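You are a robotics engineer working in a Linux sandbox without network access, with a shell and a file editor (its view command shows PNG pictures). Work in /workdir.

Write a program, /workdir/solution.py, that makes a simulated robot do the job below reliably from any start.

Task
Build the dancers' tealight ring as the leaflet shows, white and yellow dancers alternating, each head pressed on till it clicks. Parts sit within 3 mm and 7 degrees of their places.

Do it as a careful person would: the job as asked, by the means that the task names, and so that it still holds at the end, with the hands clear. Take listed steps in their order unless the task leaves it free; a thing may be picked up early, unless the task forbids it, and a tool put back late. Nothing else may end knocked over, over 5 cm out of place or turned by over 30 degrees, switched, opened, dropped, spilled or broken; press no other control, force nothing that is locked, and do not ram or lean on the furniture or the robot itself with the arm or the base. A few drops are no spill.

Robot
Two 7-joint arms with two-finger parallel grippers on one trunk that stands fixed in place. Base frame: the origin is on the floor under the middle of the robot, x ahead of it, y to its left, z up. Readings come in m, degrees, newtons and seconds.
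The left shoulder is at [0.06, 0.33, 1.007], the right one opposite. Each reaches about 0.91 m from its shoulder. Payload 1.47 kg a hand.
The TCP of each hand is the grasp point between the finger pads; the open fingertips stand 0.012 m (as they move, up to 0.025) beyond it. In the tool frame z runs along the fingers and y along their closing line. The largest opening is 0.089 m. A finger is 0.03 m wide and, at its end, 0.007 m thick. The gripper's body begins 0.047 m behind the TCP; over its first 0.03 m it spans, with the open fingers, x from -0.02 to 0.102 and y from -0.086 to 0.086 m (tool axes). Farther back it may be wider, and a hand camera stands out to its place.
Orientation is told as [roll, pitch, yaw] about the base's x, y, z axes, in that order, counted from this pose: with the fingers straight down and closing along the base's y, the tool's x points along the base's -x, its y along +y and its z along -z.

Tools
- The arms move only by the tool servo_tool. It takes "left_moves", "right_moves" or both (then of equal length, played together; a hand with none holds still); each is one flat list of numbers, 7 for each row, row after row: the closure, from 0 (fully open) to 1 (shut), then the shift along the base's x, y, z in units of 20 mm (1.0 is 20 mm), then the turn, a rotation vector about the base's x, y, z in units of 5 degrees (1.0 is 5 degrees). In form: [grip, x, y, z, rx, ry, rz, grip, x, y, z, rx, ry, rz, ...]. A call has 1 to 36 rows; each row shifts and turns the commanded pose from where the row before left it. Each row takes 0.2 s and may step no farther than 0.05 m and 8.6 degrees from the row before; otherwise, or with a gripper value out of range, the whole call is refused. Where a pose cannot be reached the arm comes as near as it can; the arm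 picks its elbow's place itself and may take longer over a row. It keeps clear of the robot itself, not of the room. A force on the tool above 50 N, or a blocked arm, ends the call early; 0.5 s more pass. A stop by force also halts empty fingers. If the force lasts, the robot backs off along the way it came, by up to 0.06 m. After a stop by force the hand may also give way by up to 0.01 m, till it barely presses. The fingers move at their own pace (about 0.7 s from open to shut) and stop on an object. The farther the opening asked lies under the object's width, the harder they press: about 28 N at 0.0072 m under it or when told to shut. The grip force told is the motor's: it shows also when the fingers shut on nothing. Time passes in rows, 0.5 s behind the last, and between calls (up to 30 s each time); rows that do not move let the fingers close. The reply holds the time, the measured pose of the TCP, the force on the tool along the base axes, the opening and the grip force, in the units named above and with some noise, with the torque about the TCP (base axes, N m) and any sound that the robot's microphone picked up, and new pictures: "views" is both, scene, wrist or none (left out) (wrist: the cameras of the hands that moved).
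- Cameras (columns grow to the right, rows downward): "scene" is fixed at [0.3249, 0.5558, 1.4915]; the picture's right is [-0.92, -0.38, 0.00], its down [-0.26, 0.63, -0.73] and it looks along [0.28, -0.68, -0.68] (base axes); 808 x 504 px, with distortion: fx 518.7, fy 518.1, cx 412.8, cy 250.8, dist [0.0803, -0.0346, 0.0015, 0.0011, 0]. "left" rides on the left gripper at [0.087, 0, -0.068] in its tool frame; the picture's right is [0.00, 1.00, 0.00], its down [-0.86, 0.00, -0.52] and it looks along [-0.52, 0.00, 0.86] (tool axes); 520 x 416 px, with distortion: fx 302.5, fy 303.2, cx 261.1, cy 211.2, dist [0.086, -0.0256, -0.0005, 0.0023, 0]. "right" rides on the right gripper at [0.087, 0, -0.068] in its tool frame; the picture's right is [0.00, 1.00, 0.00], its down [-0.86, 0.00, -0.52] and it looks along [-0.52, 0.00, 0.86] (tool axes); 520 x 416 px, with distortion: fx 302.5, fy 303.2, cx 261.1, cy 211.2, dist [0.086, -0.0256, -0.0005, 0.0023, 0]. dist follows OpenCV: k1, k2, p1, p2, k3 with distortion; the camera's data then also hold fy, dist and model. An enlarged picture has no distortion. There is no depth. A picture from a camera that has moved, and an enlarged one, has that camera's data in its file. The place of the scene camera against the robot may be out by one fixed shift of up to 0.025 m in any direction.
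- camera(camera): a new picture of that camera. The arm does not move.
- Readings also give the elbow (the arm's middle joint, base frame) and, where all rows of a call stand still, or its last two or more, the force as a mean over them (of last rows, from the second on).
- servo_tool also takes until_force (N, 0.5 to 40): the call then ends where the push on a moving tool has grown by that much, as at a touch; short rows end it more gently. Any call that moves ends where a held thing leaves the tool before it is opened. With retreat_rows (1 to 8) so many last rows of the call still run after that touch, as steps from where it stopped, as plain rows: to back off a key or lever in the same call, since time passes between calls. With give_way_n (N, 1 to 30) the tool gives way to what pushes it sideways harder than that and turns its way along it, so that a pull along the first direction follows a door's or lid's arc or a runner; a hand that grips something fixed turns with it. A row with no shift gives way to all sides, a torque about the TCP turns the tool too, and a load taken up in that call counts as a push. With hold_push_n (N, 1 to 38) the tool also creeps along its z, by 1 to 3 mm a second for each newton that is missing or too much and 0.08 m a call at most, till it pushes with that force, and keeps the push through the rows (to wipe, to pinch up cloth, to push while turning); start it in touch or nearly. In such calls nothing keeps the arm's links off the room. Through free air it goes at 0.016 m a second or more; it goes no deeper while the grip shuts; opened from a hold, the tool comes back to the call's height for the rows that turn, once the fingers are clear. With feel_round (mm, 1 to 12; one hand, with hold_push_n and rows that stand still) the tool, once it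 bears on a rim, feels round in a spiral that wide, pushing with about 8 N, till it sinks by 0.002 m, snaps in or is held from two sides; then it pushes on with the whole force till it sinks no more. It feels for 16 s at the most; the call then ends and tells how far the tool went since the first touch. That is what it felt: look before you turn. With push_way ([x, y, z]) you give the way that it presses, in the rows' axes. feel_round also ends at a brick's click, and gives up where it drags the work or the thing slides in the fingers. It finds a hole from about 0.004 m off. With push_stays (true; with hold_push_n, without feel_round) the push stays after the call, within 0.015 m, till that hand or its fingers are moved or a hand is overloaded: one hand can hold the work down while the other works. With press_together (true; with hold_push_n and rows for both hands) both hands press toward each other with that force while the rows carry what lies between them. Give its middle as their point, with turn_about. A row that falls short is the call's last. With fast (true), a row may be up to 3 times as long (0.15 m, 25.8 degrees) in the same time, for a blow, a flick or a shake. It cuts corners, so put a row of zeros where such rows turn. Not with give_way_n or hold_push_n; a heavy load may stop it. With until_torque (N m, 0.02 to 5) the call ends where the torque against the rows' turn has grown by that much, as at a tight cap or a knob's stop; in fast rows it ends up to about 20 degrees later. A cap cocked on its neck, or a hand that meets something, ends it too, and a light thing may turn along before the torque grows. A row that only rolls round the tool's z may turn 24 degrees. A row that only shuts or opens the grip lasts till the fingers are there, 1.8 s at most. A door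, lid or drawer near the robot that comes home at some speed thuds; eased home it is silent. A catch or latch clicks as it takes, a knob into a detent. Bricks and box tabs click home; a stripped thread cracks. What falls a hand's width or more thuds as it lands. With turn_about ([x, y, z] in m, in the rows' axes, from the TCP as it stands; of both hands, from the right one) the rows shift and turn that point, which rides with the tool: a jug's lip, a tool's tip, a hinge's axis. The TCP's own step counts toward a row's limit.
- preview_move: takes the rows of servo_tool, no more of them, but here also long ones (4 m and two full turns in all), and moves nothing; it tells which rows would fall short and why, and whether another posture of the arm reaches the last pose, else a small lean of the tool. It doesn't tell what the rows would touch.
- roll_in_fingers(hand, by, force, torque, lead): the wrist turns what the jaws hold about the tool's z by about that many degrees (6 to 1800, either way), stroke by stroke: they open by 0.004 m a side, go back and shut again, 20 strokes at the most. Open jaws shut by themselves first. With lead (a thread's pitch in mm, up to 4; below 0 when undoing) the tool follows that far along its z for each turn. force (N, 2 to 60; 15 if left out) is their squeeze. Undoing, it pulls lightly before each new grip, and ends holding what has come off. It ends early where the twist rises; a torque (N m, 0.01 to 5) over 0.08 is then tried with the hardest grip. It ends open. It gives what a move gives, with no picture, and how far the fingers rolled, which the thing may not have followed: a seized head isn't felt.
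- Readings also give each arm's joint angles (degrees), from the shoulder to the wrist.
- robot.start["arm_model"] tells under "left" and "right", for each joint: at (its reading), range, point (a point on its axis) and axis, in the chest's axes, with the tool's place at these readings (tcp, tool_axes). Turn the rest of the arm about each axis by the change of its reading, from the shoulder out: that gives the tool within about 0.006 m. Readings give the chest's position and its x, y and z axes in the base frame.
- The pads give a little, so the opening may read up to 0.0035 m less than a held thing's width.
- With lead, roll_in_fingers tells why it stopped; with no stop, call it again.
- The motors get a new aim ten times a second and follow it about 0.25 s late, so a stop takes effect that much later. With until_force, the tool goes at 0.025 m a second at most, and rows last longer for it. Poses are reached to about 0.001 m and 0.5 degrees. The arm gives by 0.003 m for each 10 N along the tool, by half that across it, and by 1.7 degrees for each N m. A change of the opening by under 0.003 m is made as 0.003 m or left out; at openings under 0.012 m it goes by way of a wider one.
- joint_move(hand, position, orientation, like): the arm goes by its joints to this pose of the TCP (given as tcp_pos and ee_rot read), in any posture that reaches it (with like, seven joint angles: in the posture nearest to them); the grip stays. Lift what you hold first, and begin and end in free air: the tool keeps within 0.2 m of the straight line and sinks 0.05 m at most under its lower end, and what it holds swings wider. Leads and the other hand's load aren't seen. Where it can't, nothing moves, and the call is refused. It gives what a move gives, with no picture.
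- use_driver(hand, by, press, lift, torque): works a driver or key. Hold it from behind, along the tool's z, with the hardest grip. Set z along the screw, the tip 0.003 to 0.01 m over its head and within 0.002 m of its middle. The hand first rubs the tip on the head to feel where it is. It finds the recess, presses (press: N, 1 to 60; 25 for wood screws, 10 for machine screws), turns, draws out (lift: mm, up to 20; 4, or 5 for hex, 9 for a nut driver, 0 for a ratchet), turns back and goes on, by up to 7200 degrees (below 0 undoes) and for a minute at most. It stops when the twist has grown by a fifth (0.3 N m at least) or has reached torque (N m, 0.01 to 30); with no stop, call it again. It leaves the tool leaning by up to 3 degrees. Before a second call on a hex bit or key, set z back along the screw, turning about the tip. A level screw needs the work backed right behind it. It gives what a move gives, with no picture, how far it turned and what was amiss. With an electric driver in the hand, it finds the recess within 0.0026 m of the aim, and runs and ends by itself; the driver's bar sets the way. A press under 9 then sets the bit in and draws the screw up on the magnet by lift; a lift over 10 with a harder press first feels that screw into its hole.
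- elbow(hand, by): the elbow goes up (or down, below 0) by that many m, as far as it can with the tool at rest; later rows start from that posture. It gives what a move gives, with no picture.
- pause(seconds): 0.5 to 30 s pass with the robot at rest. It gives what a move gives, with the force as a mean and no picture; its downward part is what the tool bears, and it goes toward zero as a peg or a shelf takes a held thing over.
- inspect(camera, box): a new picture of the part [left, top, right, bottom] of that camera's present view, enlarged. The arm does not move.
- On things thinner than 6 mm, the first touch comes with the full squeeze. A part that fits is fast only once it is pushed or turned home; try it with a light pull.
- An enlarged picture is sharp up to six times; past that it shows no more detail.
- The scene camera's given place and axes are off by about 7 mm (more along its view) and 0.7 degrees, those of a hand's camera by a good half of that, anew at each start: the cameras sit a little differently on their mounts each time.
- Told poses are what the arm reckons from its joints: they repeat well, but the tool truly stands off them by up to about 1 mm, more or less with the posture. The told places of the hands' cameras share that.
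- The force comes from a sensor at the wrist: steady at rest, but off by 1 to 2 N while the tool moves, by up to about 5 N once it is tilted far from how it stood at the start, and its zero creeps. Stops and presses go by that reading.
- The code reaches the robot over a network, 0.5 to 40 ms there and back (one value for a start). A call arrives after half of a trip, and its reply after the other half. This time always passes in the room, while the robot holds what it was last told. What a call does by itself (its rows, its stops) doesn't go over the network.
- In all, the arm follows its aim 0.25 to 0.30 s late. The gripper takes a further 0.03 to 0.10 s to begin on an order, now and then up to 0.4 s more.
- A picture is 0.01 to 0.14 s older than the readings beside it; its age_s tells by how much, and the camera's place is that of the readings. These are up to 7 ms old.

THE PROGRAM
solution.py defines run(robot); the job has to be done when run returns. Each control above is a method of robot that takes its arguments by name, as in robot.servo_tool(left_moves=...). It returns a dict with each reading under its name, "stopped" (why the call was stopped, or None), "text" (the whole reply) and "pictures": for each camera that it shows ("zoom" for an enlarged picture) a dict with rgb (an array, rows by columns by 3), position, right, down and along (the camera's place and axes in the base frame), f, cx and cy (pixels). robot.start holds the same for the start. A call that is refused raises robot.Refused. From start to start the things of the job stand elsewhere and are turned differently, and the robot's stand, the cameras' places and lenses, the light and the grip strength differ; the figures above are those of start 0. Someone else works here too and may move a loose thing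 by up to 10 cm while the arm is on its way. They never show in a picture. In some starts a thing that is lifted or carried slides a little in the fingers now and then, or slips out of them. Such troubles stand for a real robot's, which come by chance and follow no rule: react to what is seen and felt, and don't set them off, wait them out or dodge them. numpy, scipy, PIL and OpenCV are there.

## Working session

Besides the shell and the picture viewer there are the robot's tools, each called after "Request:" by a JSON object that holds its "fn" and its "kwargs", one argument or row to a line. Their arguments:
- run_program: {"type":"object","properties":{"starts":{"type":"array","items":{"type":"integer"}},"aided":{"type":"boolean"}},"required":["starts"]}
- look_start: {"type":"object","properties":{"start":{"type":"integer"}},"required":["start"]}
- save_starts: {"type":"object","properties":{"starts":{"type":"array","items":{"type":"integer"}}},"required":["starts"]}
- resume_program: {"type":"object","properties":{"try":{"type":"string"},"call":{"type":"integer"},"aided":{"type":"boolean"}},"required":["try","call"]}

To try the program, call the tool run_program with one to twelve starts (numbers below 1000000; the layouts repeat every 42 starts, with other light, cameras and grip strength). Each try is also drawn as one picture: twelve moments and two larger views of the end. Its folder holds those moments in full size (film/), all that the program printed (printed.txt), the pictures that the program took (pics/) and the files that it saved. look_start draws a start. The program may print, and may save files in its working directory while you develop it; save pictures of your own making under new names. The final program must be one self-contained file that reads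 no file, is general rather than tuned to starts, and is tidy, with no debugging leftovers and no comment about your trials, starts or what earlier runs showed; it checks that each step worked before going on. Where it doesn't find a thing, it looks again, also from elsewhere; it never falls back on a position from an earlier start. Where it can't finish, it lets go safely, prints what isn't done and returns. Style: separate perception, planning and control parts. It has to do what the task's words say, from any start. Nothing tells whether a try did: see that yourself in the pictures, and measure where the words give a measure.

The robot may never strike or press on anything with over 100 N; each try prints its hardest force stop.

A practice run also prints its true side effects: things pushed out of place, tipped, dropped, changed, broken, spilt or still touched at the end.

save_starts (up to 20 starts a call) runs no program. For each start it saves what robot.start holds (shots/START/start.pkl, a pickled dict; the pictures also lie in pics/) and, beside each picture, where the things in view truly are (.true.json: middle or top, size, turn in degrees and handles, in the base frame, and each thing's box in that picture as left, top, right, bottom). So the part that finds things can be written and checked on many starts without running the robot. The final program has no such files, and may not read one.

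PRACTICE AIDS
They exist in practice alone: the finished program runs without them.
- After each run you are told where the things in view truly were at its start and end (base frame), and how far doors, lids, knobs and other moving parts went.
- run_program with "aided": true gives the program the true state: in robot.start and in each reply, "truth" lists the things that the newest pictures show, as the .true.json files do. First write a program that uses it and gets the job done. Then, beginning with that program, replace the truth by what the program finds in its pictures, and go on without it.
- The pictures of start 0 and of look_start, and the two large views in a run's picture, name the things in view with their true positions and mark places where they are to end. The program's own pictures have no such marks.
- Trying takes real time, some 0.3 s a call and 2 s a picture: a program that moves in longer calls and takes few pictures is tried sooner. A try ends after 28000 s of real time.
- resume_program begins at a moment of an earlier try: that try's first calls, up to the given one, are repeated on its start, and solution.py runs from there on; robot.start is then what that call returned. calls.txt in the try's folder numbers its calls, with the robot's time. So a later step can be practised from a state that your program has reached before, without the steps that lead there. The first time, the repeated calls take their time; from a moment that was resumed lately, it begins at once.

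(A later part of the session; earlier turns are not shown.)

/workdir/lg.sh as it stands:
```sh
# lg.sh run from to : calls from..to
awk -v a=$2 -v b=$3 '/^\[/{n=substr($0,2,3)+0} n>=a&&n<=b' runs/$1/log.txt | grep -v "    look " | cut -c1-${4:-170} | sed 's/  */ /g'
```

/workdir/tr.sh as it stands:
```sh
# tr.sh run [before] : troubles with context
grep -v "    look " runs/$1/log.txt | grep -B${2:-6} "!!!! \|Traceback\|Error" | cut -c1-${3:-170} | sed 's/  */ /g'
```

View /workdir/pics/a.png

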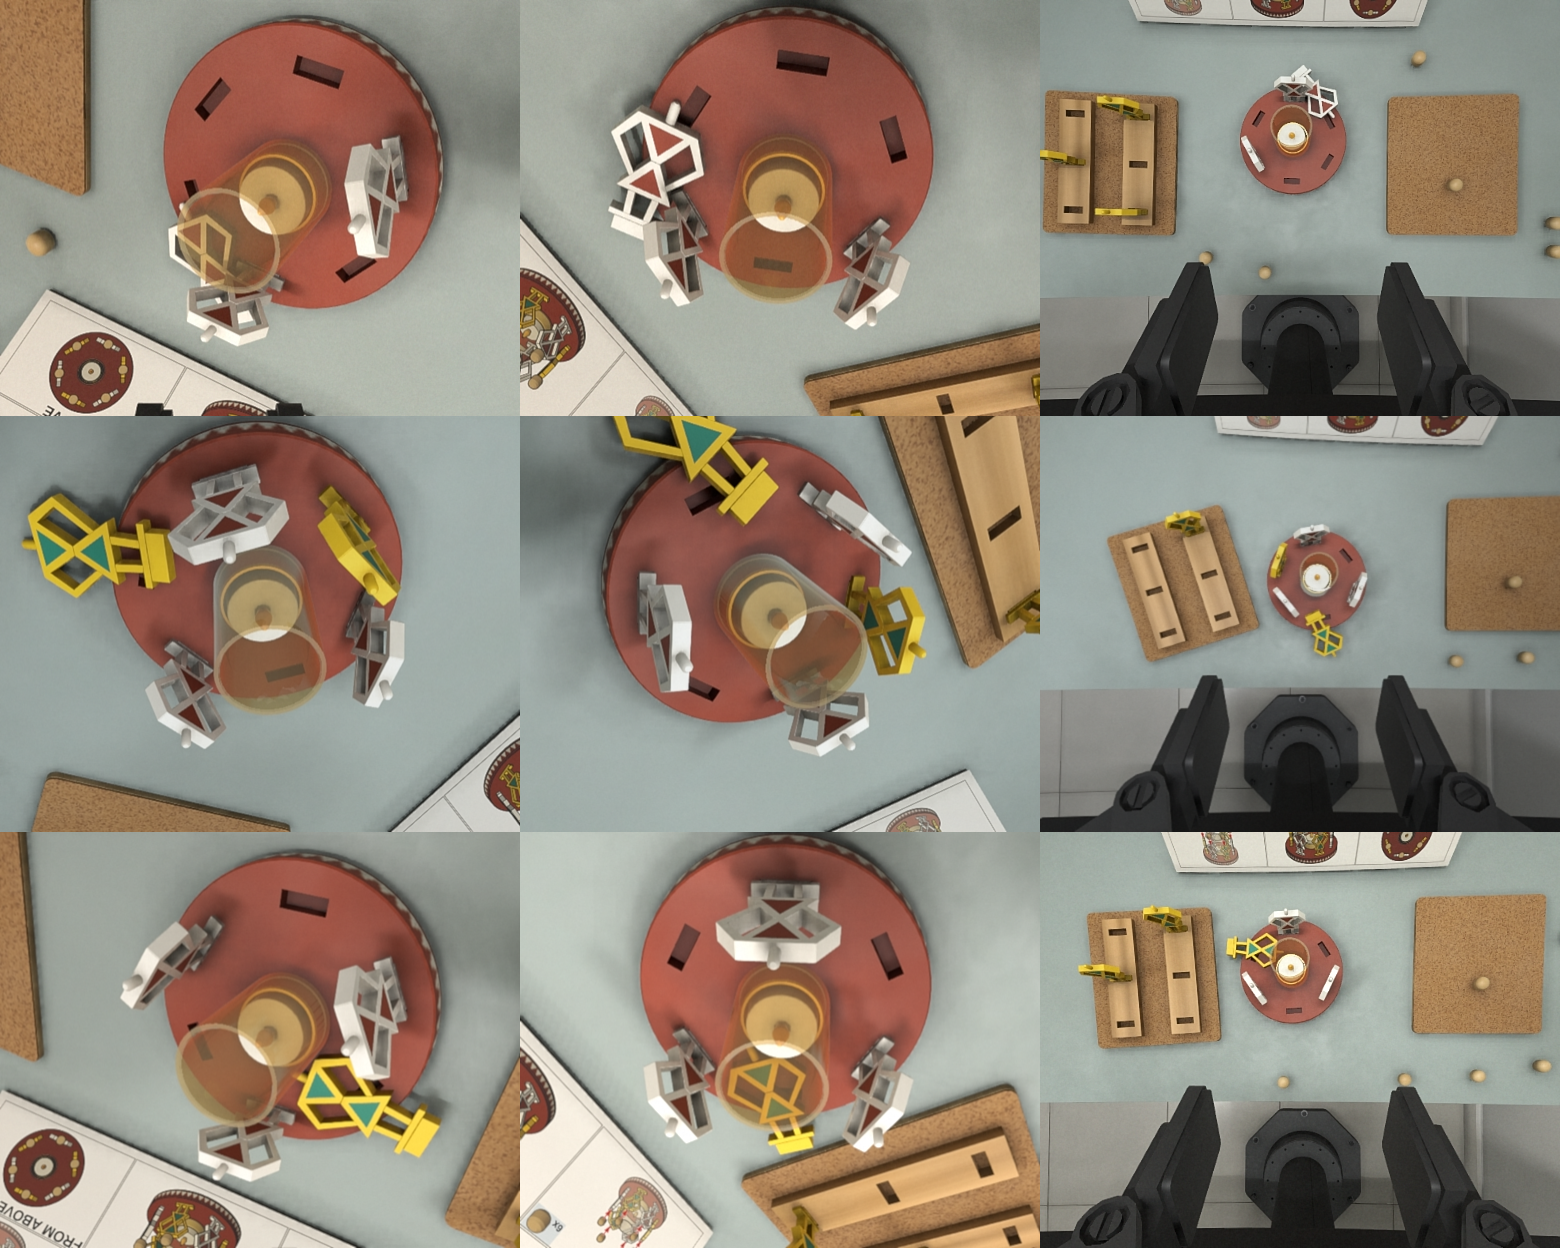

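```bash
cd /workdir && bash lg.sh 017_start14 321 349 | grep -v "    \. \| \. joint\| \. servo" | cut -c1-150 | head -40; echo; bash lg.sh 017_start19 295 310 | grep -v " \. joint\| \. servo" | cut -c1-150| head -30; echo;  bash lg.sh 017_start13 299 310 | grep -v " \. joint\| \. servo" | cut -c1-150| head -30;  bash lg.sh 017_start13 395 433 | grep -v " \. joint\| \. servo" | cut -c1-150| head -50
```

```text
[321 434.8] follow_disc disc [ 0.5764 -0.0233 0.749 ] lean 0.0 yaw 9.8 sc 0.68 | err [0.4 1.7 0. ] tilt 0 yaw -80.0 (0.2s)
[321 434.8] seen_at_seat tube [ 0.5766 -0.0229 0.7954] lean 0.0 yaw 9.9 sc 0.83 | err [-0.4 1.1 0.4] tilt 0 yaw 159.0 (0.0s)
[321 434.8] seen_at_seat tube [ 0.5764 -0.0228 0.7944] lean 0.6 yaw 10.2 sc 0.85 | err [-0.6 1.2 -0.6] tilt 0 yaw 159.0 (0.0s)
[321 434.8] holds True (0.1s)
[321 434.8] seen_at_seat white dancer [ 0.6364 -0.0133 0.7913] lean 0.2 yaw 100.2 sc 0.62 | err [0.4 1.7 0.3] tilt 0 yaw -80.0 (0.0s)
[321 434.8] seen_at_seat white dancer [ 0.6365 -0.0129 0.7902] lean 0.2 yaw 100.8 sc 0.67 | err [ 0.5 2.1 -0.8] tilt 0 yaw -80.0 (0.0s)
[321 434.8] holds True (0.1s)
[321 434.8] seen_at_seat white dancer [0.5365 0.0242 0.7912] lean 0.2 yaw -139.7 sc 0.62 | err [-0.5 2.2 0.2] tilt 0 yaw 40.0 (0.0s)
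[321 434.8] seen_at_seat white dancer [0.5369 0.0235 0.7892] lean 0.2 yaw -140.0 sc 0.63 | err [-0.1 1.5 -1.8] tilt 0 yaw 40.0 (0.0s)
[321 434.8] holds True (0.1s)
[321 434.8] seen_at_seat white dancer [ 0.5551 -0.0804 0.791 ] lean 0.2 yaw -20.1 sc 0.60 | err [ 0.1 1.6 -0. ] tilt 0 yaw -21.0 (0.0s)
[321 434.8] seen_at_seat white dancer [ 0.5553 -0.0811 0.7899] lean 0.5 yaw -20.2 sc 0.61 | err [ 0.3 0.9 -1.1] tilt 0 yaw -21.0 (0.0s)
[321 434.8] holds True (0.1s)
[321 434.8] seen_at_seat yellow dancer [0.5977 0.034 0.7908] lean 0.1 yaw 160.0 sc 0.63 | err [-0.3 1. -0.2] tilt 0 yaw -20.0 (0.0s)
[321 434.8] seen_at_seat yellow dancer [0.5978 0.0341 0.7904] lean 0.4 yaw 160.0 sc 0.64 | err [-0.2 1.1 -0.6] tilt 0 yaw -20.0 (0.0s)
[321 434.8] holds True (0.1s)
[321 434.8] seen_at_seat yellow dancer [ 0.5164 -0.0329 0.7915] lean 0.3 yaw -80.1 sc -0.00 | err [29.4 3.1 33.5] tilt 112 yaw -64.0 (0.0s)
[321 434.8] seen_at_seat yellow dancer [ 0.5163 -0.0341 0.7921] lean 1.4 yaw -80.9 sc 0.00 | err [29.3 1.9 34.1] tilt 112 yaw -64.0 (0.0s)
[321 434.8] holds False (0.1s)
[321 434.8] seen_at_seat yellow dancer [ 0.6147 -0.0697 0.7915] lean 0.0 yaw 40.5 sc -0.00 | err [-21.3 -54.7 0.5] tilt 0 yaw -80.0 (0.0s)
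[321 434.8] seen_at_seat yellow dancer [ 0.6153 -0.0694 0.791 ] lean 1.3 yaw 39.5 sc -0.00 | err [-20.7 -54.4 -0. ] tilt 0 yaw -80.0 (0.0s)
[321 434.8] holds False (0.1s)
[321 434.8] seen_at_seat head [ 0.638 -0.0139 0.8335] lean 0.0 yaw 99.9 sc 0.00 | err [192. 234.1 84.5] tilt 0 yaw 63.0 (0.0s)
[321 434.8] seen_at_seat head [ 0.6384 -0.0146 0.8333] lean 0.4 yaw 99.8 sc 0.00 | err [192.4 233.4 84.3] tilt 0 yaw 63.0 (0.0s)
[321 434.8] holds False (0.0s)
[321 434.8] seen_at_seat head [0.536 0.0253 0.8335] lean 0.0 yaw -140.3 sc 0.02 | err [ 90. 273.3 84.5] tilt 0 yaw 63.0 (0.0s)
[321 434.8] seen_at_seat head [0.5362 0.0249 0.8348] lean 1.1 yaw -140.4 sc 0.03 | err [ 90.2 272.9 85.8] tilt 0 yaw 63.0 (0.0s)
[321 434.8] holds False (0.1s)
[321 434.8] seen_at_seat head [ 0.5564 -0.0798 0.8335] lean 0.0 yaw -20.2 sc 0.00 | err [110.4 168.2 84.5] tilt 0 yaw 63.0 (0.0s)
[321 434.8] seen_at_seat head [ 0.5576 -0.0801 0.834 ] lean 1.0 yaw -20.3 sc 0.00 | err [111.6 167.9 85. ] tilt 0 yaw 63.0 (0.0s)
[321 434.8] holds False (0.0s)
[321 434.8] seen_at_seat head [0.5984 0.0332 0.8335] lean 0.0 yaw 159.9 sc 0.00 | err [152.4 281.2 84.5] tilt 0 yaw 63.0 (0.0s)
[321 434.8] seen_at_seat head [0.5989 0.0333 0.835 ] lean 1.1 yaw 159.8 sc 0.02 | err [152.9 281.3 86. ] tilt 0 yaw 63.0 (0.0s)
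[321 434.8] holds False (0.0s)
[328 453.8] list_loose 
 head [ 0.4415 -0.4356 0.7517] lean 0.2 yaw -0.0 sc 0.84
 head [ 0.6993 -0.4693 0.7582] lean 0.3 yaw 0.0 sc 0.75
 head [ 0.4519 -0.3542 0.7469] lean 0.2 yaw 0.0 sc 0.75
 head [ 0.4453 -0.2479 0.7472] lean 0.1 yaw -0.0 sc 0.74
 head [ 0.7747 -0.4204 0.7574] lean 0.1 yaw 0.0 sc 0.69

[295 395.9] follow_disc disc [0.6076 0.0186 0.749 ] lean 0.0 yaw 4.7 sc 0.73 | err [0.6 0.6 0. ] tilt 0 yaw -86.0 (0.1s)
[295 395.9] seen_at_seat tube [0.6083 0.0183 0.7955] lean 0.1 yaw 5.1 sc 0.79 | err [0.3 0.3 0.5] tilt 0 yaw -126.0 (0.0s)
[295 395.9] seen_at_seat tube [0.6083 0.0183 0.7954] lean 0.2 yaw 5.2 sc 0.79 | err [0.3 0.3 0.4] tilt 0 yaw -126.0 (0.0s)
[295 395.9] holds True (0.0s)
[295 395.9] seen_at_seat white dancer [0.6688 0.0237 0.7913] lean 0.0 yaw 94.7 sc 0.71 | err [0.8 0.7 0.3] tilt 0 yaw -86.0 (0.0s)
[295 395.9] seen_at_seat white dancer [0.6688 0.0237 0.7912] lean 0.1 yaw 94.7 sc 0.70 | err [0.8 0.7 0.2] tilt 0 yaw -86.0 (0.0s)
[295 395.9] holds True (0.1s)
[295 395.9] seen_at_seat white dancer [0.5727 0.0686 0.7915] lean 0.1 yaw -145.5 sc 0.72 | err [-0.3 0.6 0.5] tilt 0 yaw 34.0 (0.0s)
[295 395.9] seen_at_seat white dancer [0.5727 0.0686 0.7916] lean 0.2 yaw -145.5 sc 0.72 | err [-0.3 0.6 0.6] tilt 0 yaw 34.0 (0.0s)
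[295 395.9] holds True (0.1s)
[295 395.9] seen_at_seat white dancer [ 0.5814 -0.0367 0.791 ] lean 0.2 yaw -25.7 sc 0.70 | err [ 1.4 0.3 -0. ] tilt 0 yaw -25.0 (0.0s)
[295 395.9] seen_at_seat white dancer [ 0.5813 -0.0365 0.7903] lean 0.3 yaw -25.2 sc 0.67 | err [ 1.3 0.5 -0.7] tilt 0 yaw -25.0 (0.0s)
[295 395.9] holds True (0.1s)
[295 395.9] seen_at_seat yellow dancer [0.634 0.0729 0.7916] lean 0.2 yaw 156.6 sc 0.00 | err [-5. -0.1 29.6] tilt 90 yaw -5.0 (0.0s)
[295 395.9] seen_at_seat yellow dancer [0.6346 0.0732 0.7917] lean 1.9 yaw 156.0 sc -0.00 | err [-4.4 0.2 29.7] tilt 90 yaw -5.0 (0.0s)
[295 395.9] holds False (0.1s)
[295 395.9] seen_at_seat yellow dancer [0.5461 0.0137 0.7915] lean 0.3 yaw -85.0 sc 0.00 | err [-26.9 -54.3 0.5] tilt 0 yaw 34.0 (0.0s)
[295 395.9] seen_at_seat yellow dancer [0.5463 0.0135 0.7929] lean 2.2 yaw -86.6 sc 0.00 | err [-26.7 -54.5 1.9] tilt 0 yaw 34.0 (0.0s)
[295 395.9] holds False (0.0s)
[295 395.9] seen_at_seat yellow dancer [ 0.6435 -0.0307 0.7915] lean 0.1 yaw 36.1 sc 0.00 | err [-24.5 -53.7 0.5] tilt 0 yaw -86.0 (0.0s)
[295 395.9] seen_at_seat yellow dancer [ 0.6438 -0.0307 0.79 ] lean 0.8 yaw 35.8 sc 0.00 | err [-24.2 -53.7 -1. ] tilt 0 yaw -86.0 (0.0s)
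[295 395.9] holds False (0.0s)
[295 395.9] seen_at_seat head [0.6703 0.0241 0.8335] lean 0.0 yaw 94.6 sc 0.00 | err [237.3 -6.9 84.5] tilt 0 yaw -41.0 (0.0s)
[295 395.9] seen_at_seat head [0.6702 0.0243 0.8337] lean 1.6 yaw 94.8 sc 0.00 | err [237.2 -6.7 84.7] tilt 0 yaw -41.0 (0.0s)
[295 395.9] holds False (0.0s)
[295 395.9] seen_at_seat head [0.5738 0.0688 0.8335] lean 0.0 yaw -145.4 sc 0.03 | err [140.8 37.8 84.5] tilt 0 yaw -41.0 (0.0s)
[295 395.9] seen_at_seat head [0.5739 0.0688 0.8333] lean 0.7 yaw -145.3 sc 0.03 | err [140.9 37.8 84.3] tilt 0 yaw -41.0 (0.0s)
[295 395.9] holds False (0.0s)
[295 395.9] seen_at_seat head [ 0.5813 -0.037 0.8335] lean 0.0 yaw -25.2 sc 0.00 | err [148.3 -68. 84.5] tilt 0 yaw -41.0 (0.0s)
[295 395.9] seen_at_seat head [ 0.5806 -0.0365 0.8358] lean 1.2 yaw -25.3 sc 0.00 | err [147.6 -67.5 86.8] tilt 0 yaw -41.0 (0.0s)

[299 458.5] follow_disc disc [0.588 0.0113 0.749 ] lean 0.0 yaw -1.8 sc 0.81 | err [-0. 0.3 0. ] tilt 0 yaw -92.0 (0.1s)
[299 458.5] seen_at_seat tube [0.5886 0.0114 0.7959] lean 0.1 yaw -1.6 sc 0.75 | err [0.6 0.4 0.9] tilt 0 yaw 16.0 (0.0s)
[299 458.5] seen_at_seat tube [0.5885 0.0114 0.7962] lean 0.1 yaw -2.0 sc 0.75 | err [0.5 0.4 1.2] tilt 0 yaw 16.0 (0.0s)
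[299 458.5] holds True (0.1s)
[299 458.5] seen_at_seat white dancer [0.6482 0.0087 0.7915] lean 0.3 yaw 87.5 sc 0.00 | err [-5.8 31.7 29.5] tilt 90 yaw -50.0 (0.0s)
[299 458.5] seen_at_seat white dancer [0.6474 0.0079 0.7919] lean 3.9 yaw 86.9 sc 0.00 | err [-6.6 30.9 29.9] tilt 90 yaw -50.0 (0.0s)
[299 458.5] holds False (0.1s)
[299 458.5] seen_at_seat white dancer [0.5591 0.0653 0.7914] lean 0.1 yaw -151.8 sc -0.00 | err [-94.9 88.3 29.4] tilt 90 yaw -50.0 (0.0s)
[299 458.5] seen_at_seat white dancer [0.5599 0.0657 0.7918] lean 3.4 yaw -150.4 sc 0.00 | err [-94.1 88.7 29.8] tilt 90 yaw -50.0 (0.0s)
[299 458.5] holds False (0.1s)
[299 458.5] seen_at_seat white dancer [ 0.5556 -0.0404 0.7915] lean 0.2 yaw -35.2 sc -0.00 | err [-98.4 -17.4 29.5] tilt 90 yaw -50.0 (0.0s)
[299 458.5] seen_at_seat white dancer [ 0.5559 -0.0407 0.7921] lean 0.6 yaw -35.4 sc -0.00 | err [-98.1 -17.7 30.1] tilt 90 yaw -50.0 (0.0s)
[299 458.5] holds False (0.1s)
[299 458.5] seen_at_seat yellow dancer [0.6203 0.0615 0.7915] lean 0.1 yaw 146.5 sc -0.00 | err [-33.7 84.5 29.5] tilt 90 yaw -50.0 (0.0s)
[299 458.5] seen_at_seat yellow dancer [0.6208 0.0615 0.7911] lean 1.3 yaw 148.2 sc -0.00 | err [-33.2 84.5 29.1] tilt 90 yaw -50.0 (0.0s)
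[299 458.5] holds False (0.1s)
[299 458.5] seen_at_seat yellow dancer [0.5261 0.0136 0.7917] lean 0.3 yaw -94.3 sc 0.00 | err [-127.9 36.6 29.7] tilt 90 yaw -50.0 (0.0s)
[299 458.5] seen_at_seat yellow dancer [0.5261 0.0142 0.7926] lean 1.8 yaw -93.9 sc 0.00 | err [-127.9 37.2 30.6] tilt 90 yaw -50.0 (0.0s)
[299 458.5] holds False (0.1s)
[299 458.5] seen_at_seat yellow dancer [ 0.6179 -0.0423 0.7915] lean 0.2 yaw 27.5 sc -0.00 | err [-36.1 -19.3 29.5] tilt 90 yaw -50.0 (0.0s)
[299 458.5] seen_at_seat yellow dancer [ 0.6181 -0.0417 0.7921] lean 4.2 yaw 28.2 sc 0.00 | err [-35.9 -18.7 30.1] tilt 90 yaw -50.0 (0.0s)
[299 458.5] holds False (0.1s)
[305 472.3] list_loose 
 head [ 0.4657 -0.3779 0.7507] lean 0.0 yaw 0.0 sc 0.77
 head [ 0.4238 -0.3783 0.7506] lean 0.2 yaw 0.0 sc 0.76
 head [0.4094 0.1396 0.7499] lean 0.1 yaw 0.0 sc 0.73
 head [ 0.7096 -0.1771 0.749 ] lean 0.2 yaw 0.0 sc 0.72
 head [0.3851 0.0536 0.7462] lean 0.2 yaw 0.0 sc 0.67
 head [ 0.5208 -0.2321 0.7571] lean 0.3 yaw -0.0 sc 0.66
 white dancer [0.5505 0.2401 0.7921] lean 0.6 yaw 88.7 sc 0.54
[398 659.6] in_hand white dancer [0.6242 0.3287 0.9038] lean 0.7 yaw -91.6 sc 0.62 | err [0.2 0.7 2.8] tilt 0 yaw -92.0 change [-0.5 0.5 0. ] (0.0s)
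[400 661.0] in_hand white dancer [0.5589 0.0642 0.9041] lean 0.6 yaw -151.9 sc 0.66 | err [0.9 0.2 2.1] tilt 0 yaw -152.0 change [0.6 0.1 0.5] (0.0s)
[400 661.0] follow_disc disc [0.5873 0.0091 0.749 ] lean 0.0 yaw -2.0 sc 0.75 | err [-0.7 -1.9 0. ] tilt 0 yaw -92.0 (0.0s)
[402 662.7] in_hand white dancer [0.559 0.0631 0.8167] lean 0.2 yaw -151.7 sc 0.67 | err [1. 0.1 1.7] tilt 0 yaw -152.0 change [ 0.2 -0.2 0.3] (0.0s)
[402 662.7] follow_disc disc [0.5877 0.0101 0.749 ] lean 0.0 yaw -1.9 sc 0.74 | err [-0.3 -0.9 0. ] tilt 0 yaw -92.0 (0.0s)
[408 669.8] seen_at_seat white dancer [0.5585 0.0633 0.7915] lean 0.1 yaw -151.8 sc 0.61 | err [-0.5 -0.7 0.5] tilt 0 yaw -152.0 (0.0s)
[408 669.8] seen_at_seat white dancer [0.5586 0.0634 0.7917] lean 0.2 yaw -151.8 sc 0.61 | err [-0.4 -0.6 0.7] tilt 0 yaw -152.0 (0.0s)
[408 669.8] holds True (0.0s)
[408 669.8] ==== STEP filled 5 real 935
[408 669.8] two_lookouts TROUBLE the white dancer cannot be seen from near
[408 669.8] !!!! TROUBLE the white dancer cannot be seen from near @ fill/choose/examine/two_lookouts
[408 669.8] ==== STEP filled 5 real 935
[423 688.2] find_disc disc [0.5871 0.01 0.749 ] lean 0.0 yaw -1.3 sc 0.70 | err [-0.9 -1. 0. ] tilt 0 yaw -92.0 ; leaflet [0.7611 0.035 0.8699] lean 0
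[423 688.2] two_lookouts left (0.0s)
[427 694.5] follow_disc disc [0.588 0.011 0.749] lean 0.0 yaw -1.7 sc 0.74 | err [0. 0. 0.] tilt 0 yaw -92.0 (0.1s)
[427 694.5] seen_at_seat tube [0.5887 0.0112 0.7959] lean 0.1 yaw -1.2 sc 0.76 | err [0.7 0.2 0.9] tilt 0 yaw 16.0 (0.0s)
[427 694.5] seen_at_seat tube [0.5886 0.0112 0.796 ] lean 0.1 yaw -1.5 sc 0.76 | err [0.6 0.2 1. ] tilt 0 yaw 16.0 (0.0s)
[427 694.5] holds True (0.0s)
[427 694.5] seen_at_seat white dancer [0.6493 0.009 0.7918] lean 0.1 yaw 87.7 sc 0.71 | err [ 0.3 -0. 0.8] tilt 0 yaw -92.0 (0.0s)
[427 694.5] seen_at_seat white dancer [0.6492 0.009 0.7919] lean 0.2 yaw 87.8 sc 0.71 | err [ 0.2 -0. 0.9] tilt 0 yaw -92.0 (0.0s)
[427 694.5] holds True (0.1s)
[427 694.5] seen_at_seat white dancer [0.5589 0.0643 0.7919] lean 0.1 yaw -151.7 sc 0.70 | err [-0.1 0.3 0.9] tilt 0 yaw -152.0 (0.0s)
[427 694.5] seen_at_seat white dancer [0.5589 0.0643 0.792 ] lean 0.1 yaw -151.7 sc 0.71 | err [-0.1 0.3 1. ] tilt 0 yaw -152.0 (0.0s)
[427 694.5] holds True (0.1s)
[427 694.5] seen_at_seat white dancer [ 0.5567 -0.0411 0.7915] lean 0.3 yaw -30.8 sc -0.00 | err [-97.3 -18.1 29.5] tilt 90 yaw -51.0 (0.0s)
[427 694.5] seen_at_seat white dancer [ 0.5566 -0.0415 0.7922] lean 1.6 yaw -31.5 sc -0.00 | err [-97.4 -18.5 30.2] tilt 90 yaw -51.0 (0.0s)
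[427 694.5] holds False (0.1s)
[427 694.5] seen_at_seat yellow dancer [0.6195 0.0624 0.7914] lean 0.0 yaw 149.4 sc -0.00 | err [60.5 -1.6 0.4] tilt 0 yaw -152.0 (0.0s)
[427 694.5] seen_at_seat yellow dancer [0.6197 0.0625 0.7911] lean 0.2 yaw 149.0 sc -0.00 | err [60.7 -1.5 0.1] tilt 0 yaw -152.0 (0.0s)
[427 694.5] holds False (0.1s)
[427 694.5] seen_at_seat yellow dancer [0.5259 0.0124 0.7916] lean 0.4 yaw -94.1 sc 0.00 | err [-33.1 -51.6 0.6] tilt 0 yaw -152.0 (0.0s)
[427 694.5] seen_at_seat yellow dancer [0.5261 0.0122 0.7913] lean 0.6 yaw -94.9 sc 0.00 | err [-32.9 -51.8 0.3] tilt 0 yaw -152.0 (0.0s)
[427 694.5] holds False (0.1s)
[427 694.5] seen_at_seat yellow dancer [ 0.6175 -0.0428 0.7914] lean 0.3 yaw 29.4 sc -0.00 | err [-36.5 -19.8 29.4] tilt 90 yaw -51.0 (0.0s)
[427 694.5] seen_at_seat yellow dancer [ 0.6191 -0.0416 0.7898] lean 3.2 yaw 30.0 sc 0.00 | err [-34.9 -18.6 27.8] tilt 90 yaw -51.0 (0.0s)
[427 694.5] holds False (0.1s)
[427 694.5] seen_at_seat head [0.65 0.01 0.8335] lean 0.0 yaw 88.4 sc 0.00 | err [-59. 187. 84.5] tilt 0 yaw -129.0 (0.0s)
[427 694.5] seen_at_seat head [0.65 0.0094 0.8345] lean 1.5 yaw 88.4 sc 0.00 | err [-59. 186.4 85.5] tilt 0 yaw -129.0 (0.0s)
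[427 694.5] holds False (0.0s)
[427 694.5] seen_at_seat head [0.5599 0.0652 0.8335] lean 0.0 yaw -151.6 sc 0.00 | err [149.9 -78.8 84.5] tilt 0 yaw 44.0 (0.0s)
[427 694.5] seen_at_seat head [0.5598 0.0649 0.8339] lean 1.6 yaw -151.7 sc 0.00 | err [149.8 -79.1 84.9] tilt 0 yaw 44.0 (0.0s)
[427 694.5] holds False (0.0s)
[433 708.3] list_loose 
 head [ 0.465 -0.378 0.75 ] lean 0.3 yaw 0.0 sc 0.78
 head [ 0.4219 -0.3781 0.7588] lean 0.2 yaw -0.0 sc 0.77
 head [0.3868 0.0517 0.7448] lean 0.2 yaw -0.0 sc 0.77
 head [ 0.7096 -0.1765 0.7482] lean 0.1 yaw 0.0 sc 0.74
 head [0.4094 0.1405 0.7514] lean 0.1 yaw -0.0 sc 0.72
 head [ 0.5205 -0.2309 0.7566] lean 0.2 yaw 0.0 sc 0.69
 yellow dancer [0.4811 0.2425 0.7915] lean 1.0 yaw 88.7 sc 0.52
```

```bash
cd /workdir && cat > ll.sh <<'E'
# ll.sh run pattern : stock lists, entries matching the pattern
awk -v p="$2" '/list_loose/{print substr($0,1,12)} /^        /&&$0~p' runs/$1/log.txt | sed 's/  */ /g'
E
for s in 13 14 19; do echo $s; bash ll.sh 017_start$s "dancer.*lean [2-9][0-9]\\\\.|dancer.*lean 1[0-9][0-9]\\\\." | tr '\n' ' ' | sed 's/\[ *[0-9]* *[0-9.]*\] /\n&/g' | tail -8| cut -c1-260; done
```

```text
13
[161 271.6] 
[305 472.3]  white dancer [ 0.6533 -0.0239 0.7605] lean 89.6 yaw -50.3 sc 0.60 
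[357 569.1]  white dancer [ 0.6536 -0.0239 0.7613] lean 88.6 yaw -50.4 sc 0.51 
[433 708.3] 
[458 780.7] 
[483 848.3] 
[508 922.0] 
[533 991.5] 
14

[ 47 70.4] 
[105 153.6] 
[328 453.8]  yellow dancer [ 0.4864 -0.0338 0.7535] lean 98.4 yaw -59.1 sc 0.37 (0.0s) 
19

[ 47 74.1] 
[104 156.1] 
[301 410.1]  yellow dancer [0.6413 0.0735 0.7617] lean 89.7 yaw -4.9 sc 0.53 (0.0s) 
```

```bash
cd /workdir && cp -r src src_bak_017 && for s in 11 16; do echo "== $s"; awk '/DEV DROP.*dancer/{f=1} f' runs/017_start$s/log.txt | grep "DEV DROP\|!!!!\|transfer [lr]\|studied.*dancer\|STEP" | cut -c1-200 | sed 's/  */ /g' | awk '/STEP/{k=$0;sub(/.*filled /,"",k);sub(/ .*/,"",k); if(k==last)next; last=k} {print}' | head -32 | cut -c1-175; done
```

```text
== 11
[288 392.7] DEV DROP yellow dancer at 0.37 [0.5707 0.2136 0.9164]
[289 394.1] !!!! TROUBLE DEV dropped yellow dancer @ fill/_insert2
[289 394.1] ==== STEP filled 7 real 391
[318 447.3] studied yellow dancer [0.622 0.2221 0.7914] lean 11.6 yaw 81.0 sc 0.69 | err [-0. 0.1 0.4] tilt 12 yaw -99.0 (5.6s)
[318 447.3] transfer left grip [ 0. 0. 82.] pitch 0 open 0.028 [[0.63 0.221 0.829] tilt 12 cam -99 c18] [[0.527 0.032 0.83 ] tilt 0 cam -77 c1] (0.1s)
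[341 478.2] ==== STEP filled 8 real 521
[345 483.3] studied yellow dancer [0.591 0.2764 0.762 ] lean 89.8 yaw 130.3 sc 0.79 | err [ 0. 0.4 -0. ] tilt 90 yaw 130.0 (4.8s)
[345 483.3] transfer left grip [ 0. -23. 58.] pitch 60 open 0.072 [[0.602 0.286 0.785] tilt 30 cam 40 c19] [[0.615 0.43 0.798] tilt 60 cam 60 c37] (0.1s)
[370 518.8] studied yellow dancer [0.6252 0.4502 0.7835] lean 0.1 yaw -29.7 sc 0.76 | err [0.2 0.2 0.5] tilt 0 yaw 150.0 (0.8s)
[370 518.8] transfer left grip [ 0. 0. 82.] pitch 0 open 0.028 [[0.625 0.45 0.822] tilt 0 cam -30 c1] [[0.628 0.002 0.83 ] tilt 0 cam 43 c17] (0.1s)
[392 546.8] ==== STEP filled 9 real 602
[397 554.0] transfer right grip [ 0. 0. 28.] pitch 0 open 0.039 [[ 0.409 -0.302 0.768] tilt 2 cam 2 c1] [[0.645 0.06 0.852] tilt 0 cam 28 c17] (0.7s)
[419 580.5] ==== STEP filled 10 real 643
[434 606.0] transfer right grip [ 0. 0. 30.] pitch 0 open 0.039 [[ 0.702 -0.219 0.77 ] tilt 4 cam -129 c8] [[0.544 0.09 0.854] tilt 0 cam -31 c4] (0.5s)
[448 624.2] DEV DROP head at 0.37 [ 0.6672 -0.0956 0.8801]
[449 625.4] !!!! TROUBLE DEV dropped head @ fill/_insert2
[473 668.1] transfer right grip [ 0. 0. 28.] pitch 0 open 0.039 [[ 0.414 -0.182 0.768] tilt 3 cam 9 c2] [[0.544 0.091 0.852] tilt 0 cam -31 c4] (0.1s)
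[495 693.4] ==== STEP filled 11 real 783
[508 710.6] transfer right grip [ 0. 0. 28.] pitch 0 open 0.039 [[ 0.519 -0.23 0.775] tilt 2 cam 15 c2] [[ 0.569 -0.012 0.852] tilt 0 cam 59 c1] (0.1s)
[529 735.7] ==== STEP filled 12 real 833
[541 750.7] transfer left grip [ 0. 0. 28.] pitch 0 open 0.039 [[ 0.406 -0.126 0.768] tilt 2 cam -46 c5] [[0.603 0.105 0.852] tilt 0 cam -16 c0] (0.1s)
[564 779.3] ==== STEP filled 13 real 881
[576 795.1] transfer left grip [20. 0. 20.] pitch 55 open 0.025 [[ 0.542 -0.112 0.77 ] tilt 35 cam 180 c57] [[ 0.586 -0.158 0.775] tilt 55 cam -0 c99] (0.5s)
[576 795.1] transfer right grip [-17. 0. 24.] pitch -30 open 0.029 [[ 0.54 -0.105 0.767] tilt 60 cam -30 c68] [[ 0.621 -0.167 0.777] tilt 30 cam -30 c66] (0.5s)
[576 795.1] transfer right grip [-17. 0. 24.] pitch -30 open 0.039 [[ 0.552 -0.126 0.767] tilt 60 cam 90 c38] [[ 0.621 -0.167 0.777] tilt 30 cam -30 c66] (0.3s)
[576 795.1] transfer right grip [-17. 0. 21.] pitch -30 open 0.029 [[ 0.558 -0.122 0.767] tilt 60 cam 120 c69] [[ 0.621 -0.167 0.777] tilt 30 cam -30 c86] (0.3s)
[576 795.1] transfer right grip [20. 0. 20.] pitch 55 open 0.025 [[ 0.562 -0.112 0.77 ] tilt 35 cam -0 c52] [[ 0.606 -0.178 0.775] tilt 55 cam 90 c96] (0.3s)
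[576 795.1] transfer left grip [-17. 0. 24.] pitch -30 open 0.039 [[ 0.592 -0.158 0.775] tilt 60 cam -0 c40] [[ 0.589 -0.158 0.777] tilt 30 cam 180 c72] (0.3s)
[576 795.1] transfer right grip [20. 0. 20.] pitch 55 open 0.039 [[ 0.597 -0.153 0.778] tilt 35 cam 150 c25] [[ 0.606 -0.178 0.775] tilt 55 cam 90 c96] (0.2s)
[576 795.1] transfer left grip [-17. 0. 24.] pitch -30 open 0.039 [[ 0.594 -0.165 0.775] tilt 60 cam 30 c51] [[ 0.589 -0.158 0.777] tilt 30 cam 180 c72] (0.3s)
[576 795.1] transfer right grip [20. 0. 20.] pitch 55 open 0.039 [[ 0.601 -0.167 0.778] tilt 35 cam -120 c25] [[ 0.606 -0.178 0.775] tilt 55 cam 90 c96] (0.2s)
[576 795.1] transfer right grip [-17. 0. 24.] pitch -30 open 0.039 [[ 0.606 -0.172 0.775] tilt 60 cam 90 c38] [[ 0.621 -0.167 0.777] tilt 30 cam -30 c66] (0.2s)
== 16
[228 335.4] DEV DROP white dancer at 0.16 [0.6459 0.3305 0.9171]
[229 336.6] !!!! TROUBLE DEV dropped white dancer @ fill/_insert2
[229 336.6] ==== STEP filled 3 real 311
[258 409.3] studied white dancer [0.6066 0.4546 0.7483] lean 87.7 yaw 86.0 sc 0.81 | err [0.6 0.6 0.3] tilt 88 yaw 86.0 (3.8s)
[258 409.3] transfer left grip [ 0. -23. 58.] pitch 60 open 0.072 [[0.594 0.518 0.767] tilt 30 cam -180 c33] [[0.588 0.529 0.798] tilt 60 cam -30 c38] (0.1s)
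[258 409.3] transfer left grip [ 0. -23. 58.] pitch 60 open 0.072 [[0.596 0.525 0.767] tilt 30 cam 150 c22] [[0.588 0.529 0.798] tilt 60 cam -30 c38] (0.1s)
[258 409.3] transfer left grip [ 0. -23. 58.] pitch 60 open 0.072 [[0.601 0.53 0.767] tilt 30 cam 120 c21] [[0.588 0.529 0.798] tilt 60 cam -30 c38] (0.1s)
[258 409.3] transfer left grip [ 0. -23. 58.] pitch 60 open 0.072 [[0.601 0.506 0.767] tilt 30 cam -120 c22] [[0.588 0.529 0.798] tilt 60 cam -30 c38] (0.1s)
[258 409.3] transfer left grip [ 0. -23. 58.] pitch 60 open 0.072 [[0.608 0.532 0.767] tilt 30 cam 90 c20] [[0.588 0.529 0.798] tilt 60 cam -30 c38] (0.1s)
[258 409.3] transfer left grip [ 0. -23. 58.] pitch 60 open 0.072 [[0.615 0.53 0.767] tilt 30 cam 60 c21] [[0.588 0.529 0.798] tilt 60 cam -30 c38] (0.1s)
[258 409.3] transfer left grip [ 0. -23. 58.] pitch 60 open 0.072 [[0.574 0.566 0.767] tilt 30 cam -180 c30] [[0.588 0.529 0.798] tilt 60 cam -30 c38] (0.1s)
[258 409.3] transfer left grip [ 0. -23. 58.] pitch 60 open 0.072 [[0.576 0.573 0.767] tilt 30 cam 150 c22] [[0.588 0.529 0.798] tilt 60 cam -30 c38] (0.1s)
[258 409.3] transfer left grip [-0. 22. 66.] pitch -40 open 0.072 [[0.568 0.555 0.766] tilt 50 cam 30 c30] [[0.608 0.54 0.806] tilt 40 cam 90 c26] (0.1s)
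[258 409.3] transfer left grip [ 0. -23. 58.] pitch 60 open 0.072 [[0.581 0.578 0.767] tilt 30 cam 120 c21] [[0.588 0.529 0.798] tilt 60 cam -30 c38] (0.1s)
[258 409.3] transfer left grip [-0. 23. 62.] pitch -50 open 0.072 [[0.579 0.55 0.767] tilt 40 cam 60 c25] [[0.608 0.541 0.802] tilt 50 cam 90 c32] (0.1s)
[258 409.3] transfer left grip [ 0. -23. 58.] pitch 60 open 0.072 [[0.588 0.58 0.767] tilt 30 cam 90 c20] [[0.588 0.529 0.798] tilt 60 cam -30 c38] (0.1s)
[258 409.3] transfer left grip [ 0. -23. 58.] pitch 60 open 0.072 [[0.588 0.552 0.767] tilt 30 cam -90 c21] [[0.588 0.529 0.798] tilt 60 cam -30 c38] (0.1s)
[258 409.3] transfer left grip [ 0. -23. 58.] pitch 60 open 0.072 [[0.595 0.578 0.767] tilt 30 cam 60 c27] [[0.588 0.529 0.798] tilt 60 cam -30 c38] (0.1s)
[258 409.3] transfer left grip [ 0. -23. 58.] pitch 60 open 0.072 [[0.595 0.554 0.767] tilt 30 cam -60 c20] [[0.588 0.529 0.798] tilt 60 cam -30 c38] (0.1s)
[258 409.3] transfer left grip [ 0. -23. 58.] pitch 60 open 0.072 [[0.6 0.559 0.767] tilt 30 cam -30 c20] [[0.588 0.529 0.798] tilt 60 cam -30 c38] (0.1s)
[258 409.3] transfer left grip [ 0. -23. 58.] pitch 60 open 0.072 [[0.602 0.566 0.767] tilt 30 cam -0 c39] [[0.588 0.529 0.798] tilt 60 cam -30 c38] (0.1s)
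[258 409.3] transfer left grip [ 0. -23. 58.] pitch 60 open 0.072 [[0.552 0.612 0.767] tilt 30 cam -180 c28] [[0.588 0.529 0.798] tilt 60 cam -30 c38] (0.1s)
[258 409.3] transfer left grip [ 0. -23. 58.] pitch 60 open 0.072 [[0.554 0.619 0.767] tilt 30 cam 150 c22] [[0.588 0.529 0.798] tilt 60 cam -30 c38] (0.1s)
[258 409.3] transfer left grip [-0. 23. 62.] pitch -50 open 0.072 [[0.55 0.603 0.767] tilt 40 cam 30 c24] [[0.608 0.541 0.802] tilt 50 cam 90 c32] (0.1s)
[258 409.3] transfer left grip [ 0. -23. 58.] pitch 60 open 0.072 [[0.559 0.624 0.767] tilt 30 cam 120 c21] [[0.588 0.529 0.798] tilt 60 cam -30 c38] (0.2s)
[258 409.3] transfer left grip [ 0. -23. 58.] pitch 60 open 0.072 [[0.559 0.6 0.767] tilt 30 cam -120 c27] [[0.588 0.529 0.798] tilt 60 cam -30 c38] (0.1s)
[258 409.3] transfer left grip [ 0. -23. 58.] pitch 60 open 0.072 [[0.566 0.626 0.767] tilt 30 cam 90 c20] [[0.588 0.529 0.798] tilt 60 cam -30 c38] (0.1s)
[258 409.3] transfer left grip [ 0. -23. 58.] pitch 60 open 0.072 [[0.566 0.598 0.767] tilt 30 cam -90 c22] [[0.588 0.529 0.798] tilt 60 cam -30 c38] (0.1s)
[258 409.3] transfer left grip [ 0. -23. 58.] pitch 60 open 0.072 [[0.573 0.624 0.767] tilt 30 cam 60 c34] [[0.588 0.529 0.798] tilt 60 cam -30 c38] (0.1s)
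[258 409.3] transfer left grip [ 0. -23. 58.] pitch 60 open 0.072 [[0.573 0.6 0.767] tilt 30 cam -60 c21] [[0.588 0.529 0.798] tilt 60 cam -30 c38] (0.1s)
[258 409.3] transfer left grip [ 0. -23. 58.] pitch 60 open 0.072 [[0.578 0.605 0.767] tilt 30 cam -30 c20] [[0.588 0.529 0.798] tilt 60 cam -30 c38] (0.1s)
[258 409.3] transfer left grip [ 0. -23. 58.] pitch 60 open 0.072 [[0.58 0.612 0.767] tilt 30 cam -0 c35] [[0.588 0.529 0.798] tilt 60 cam -30 c38] (0.1s)
```

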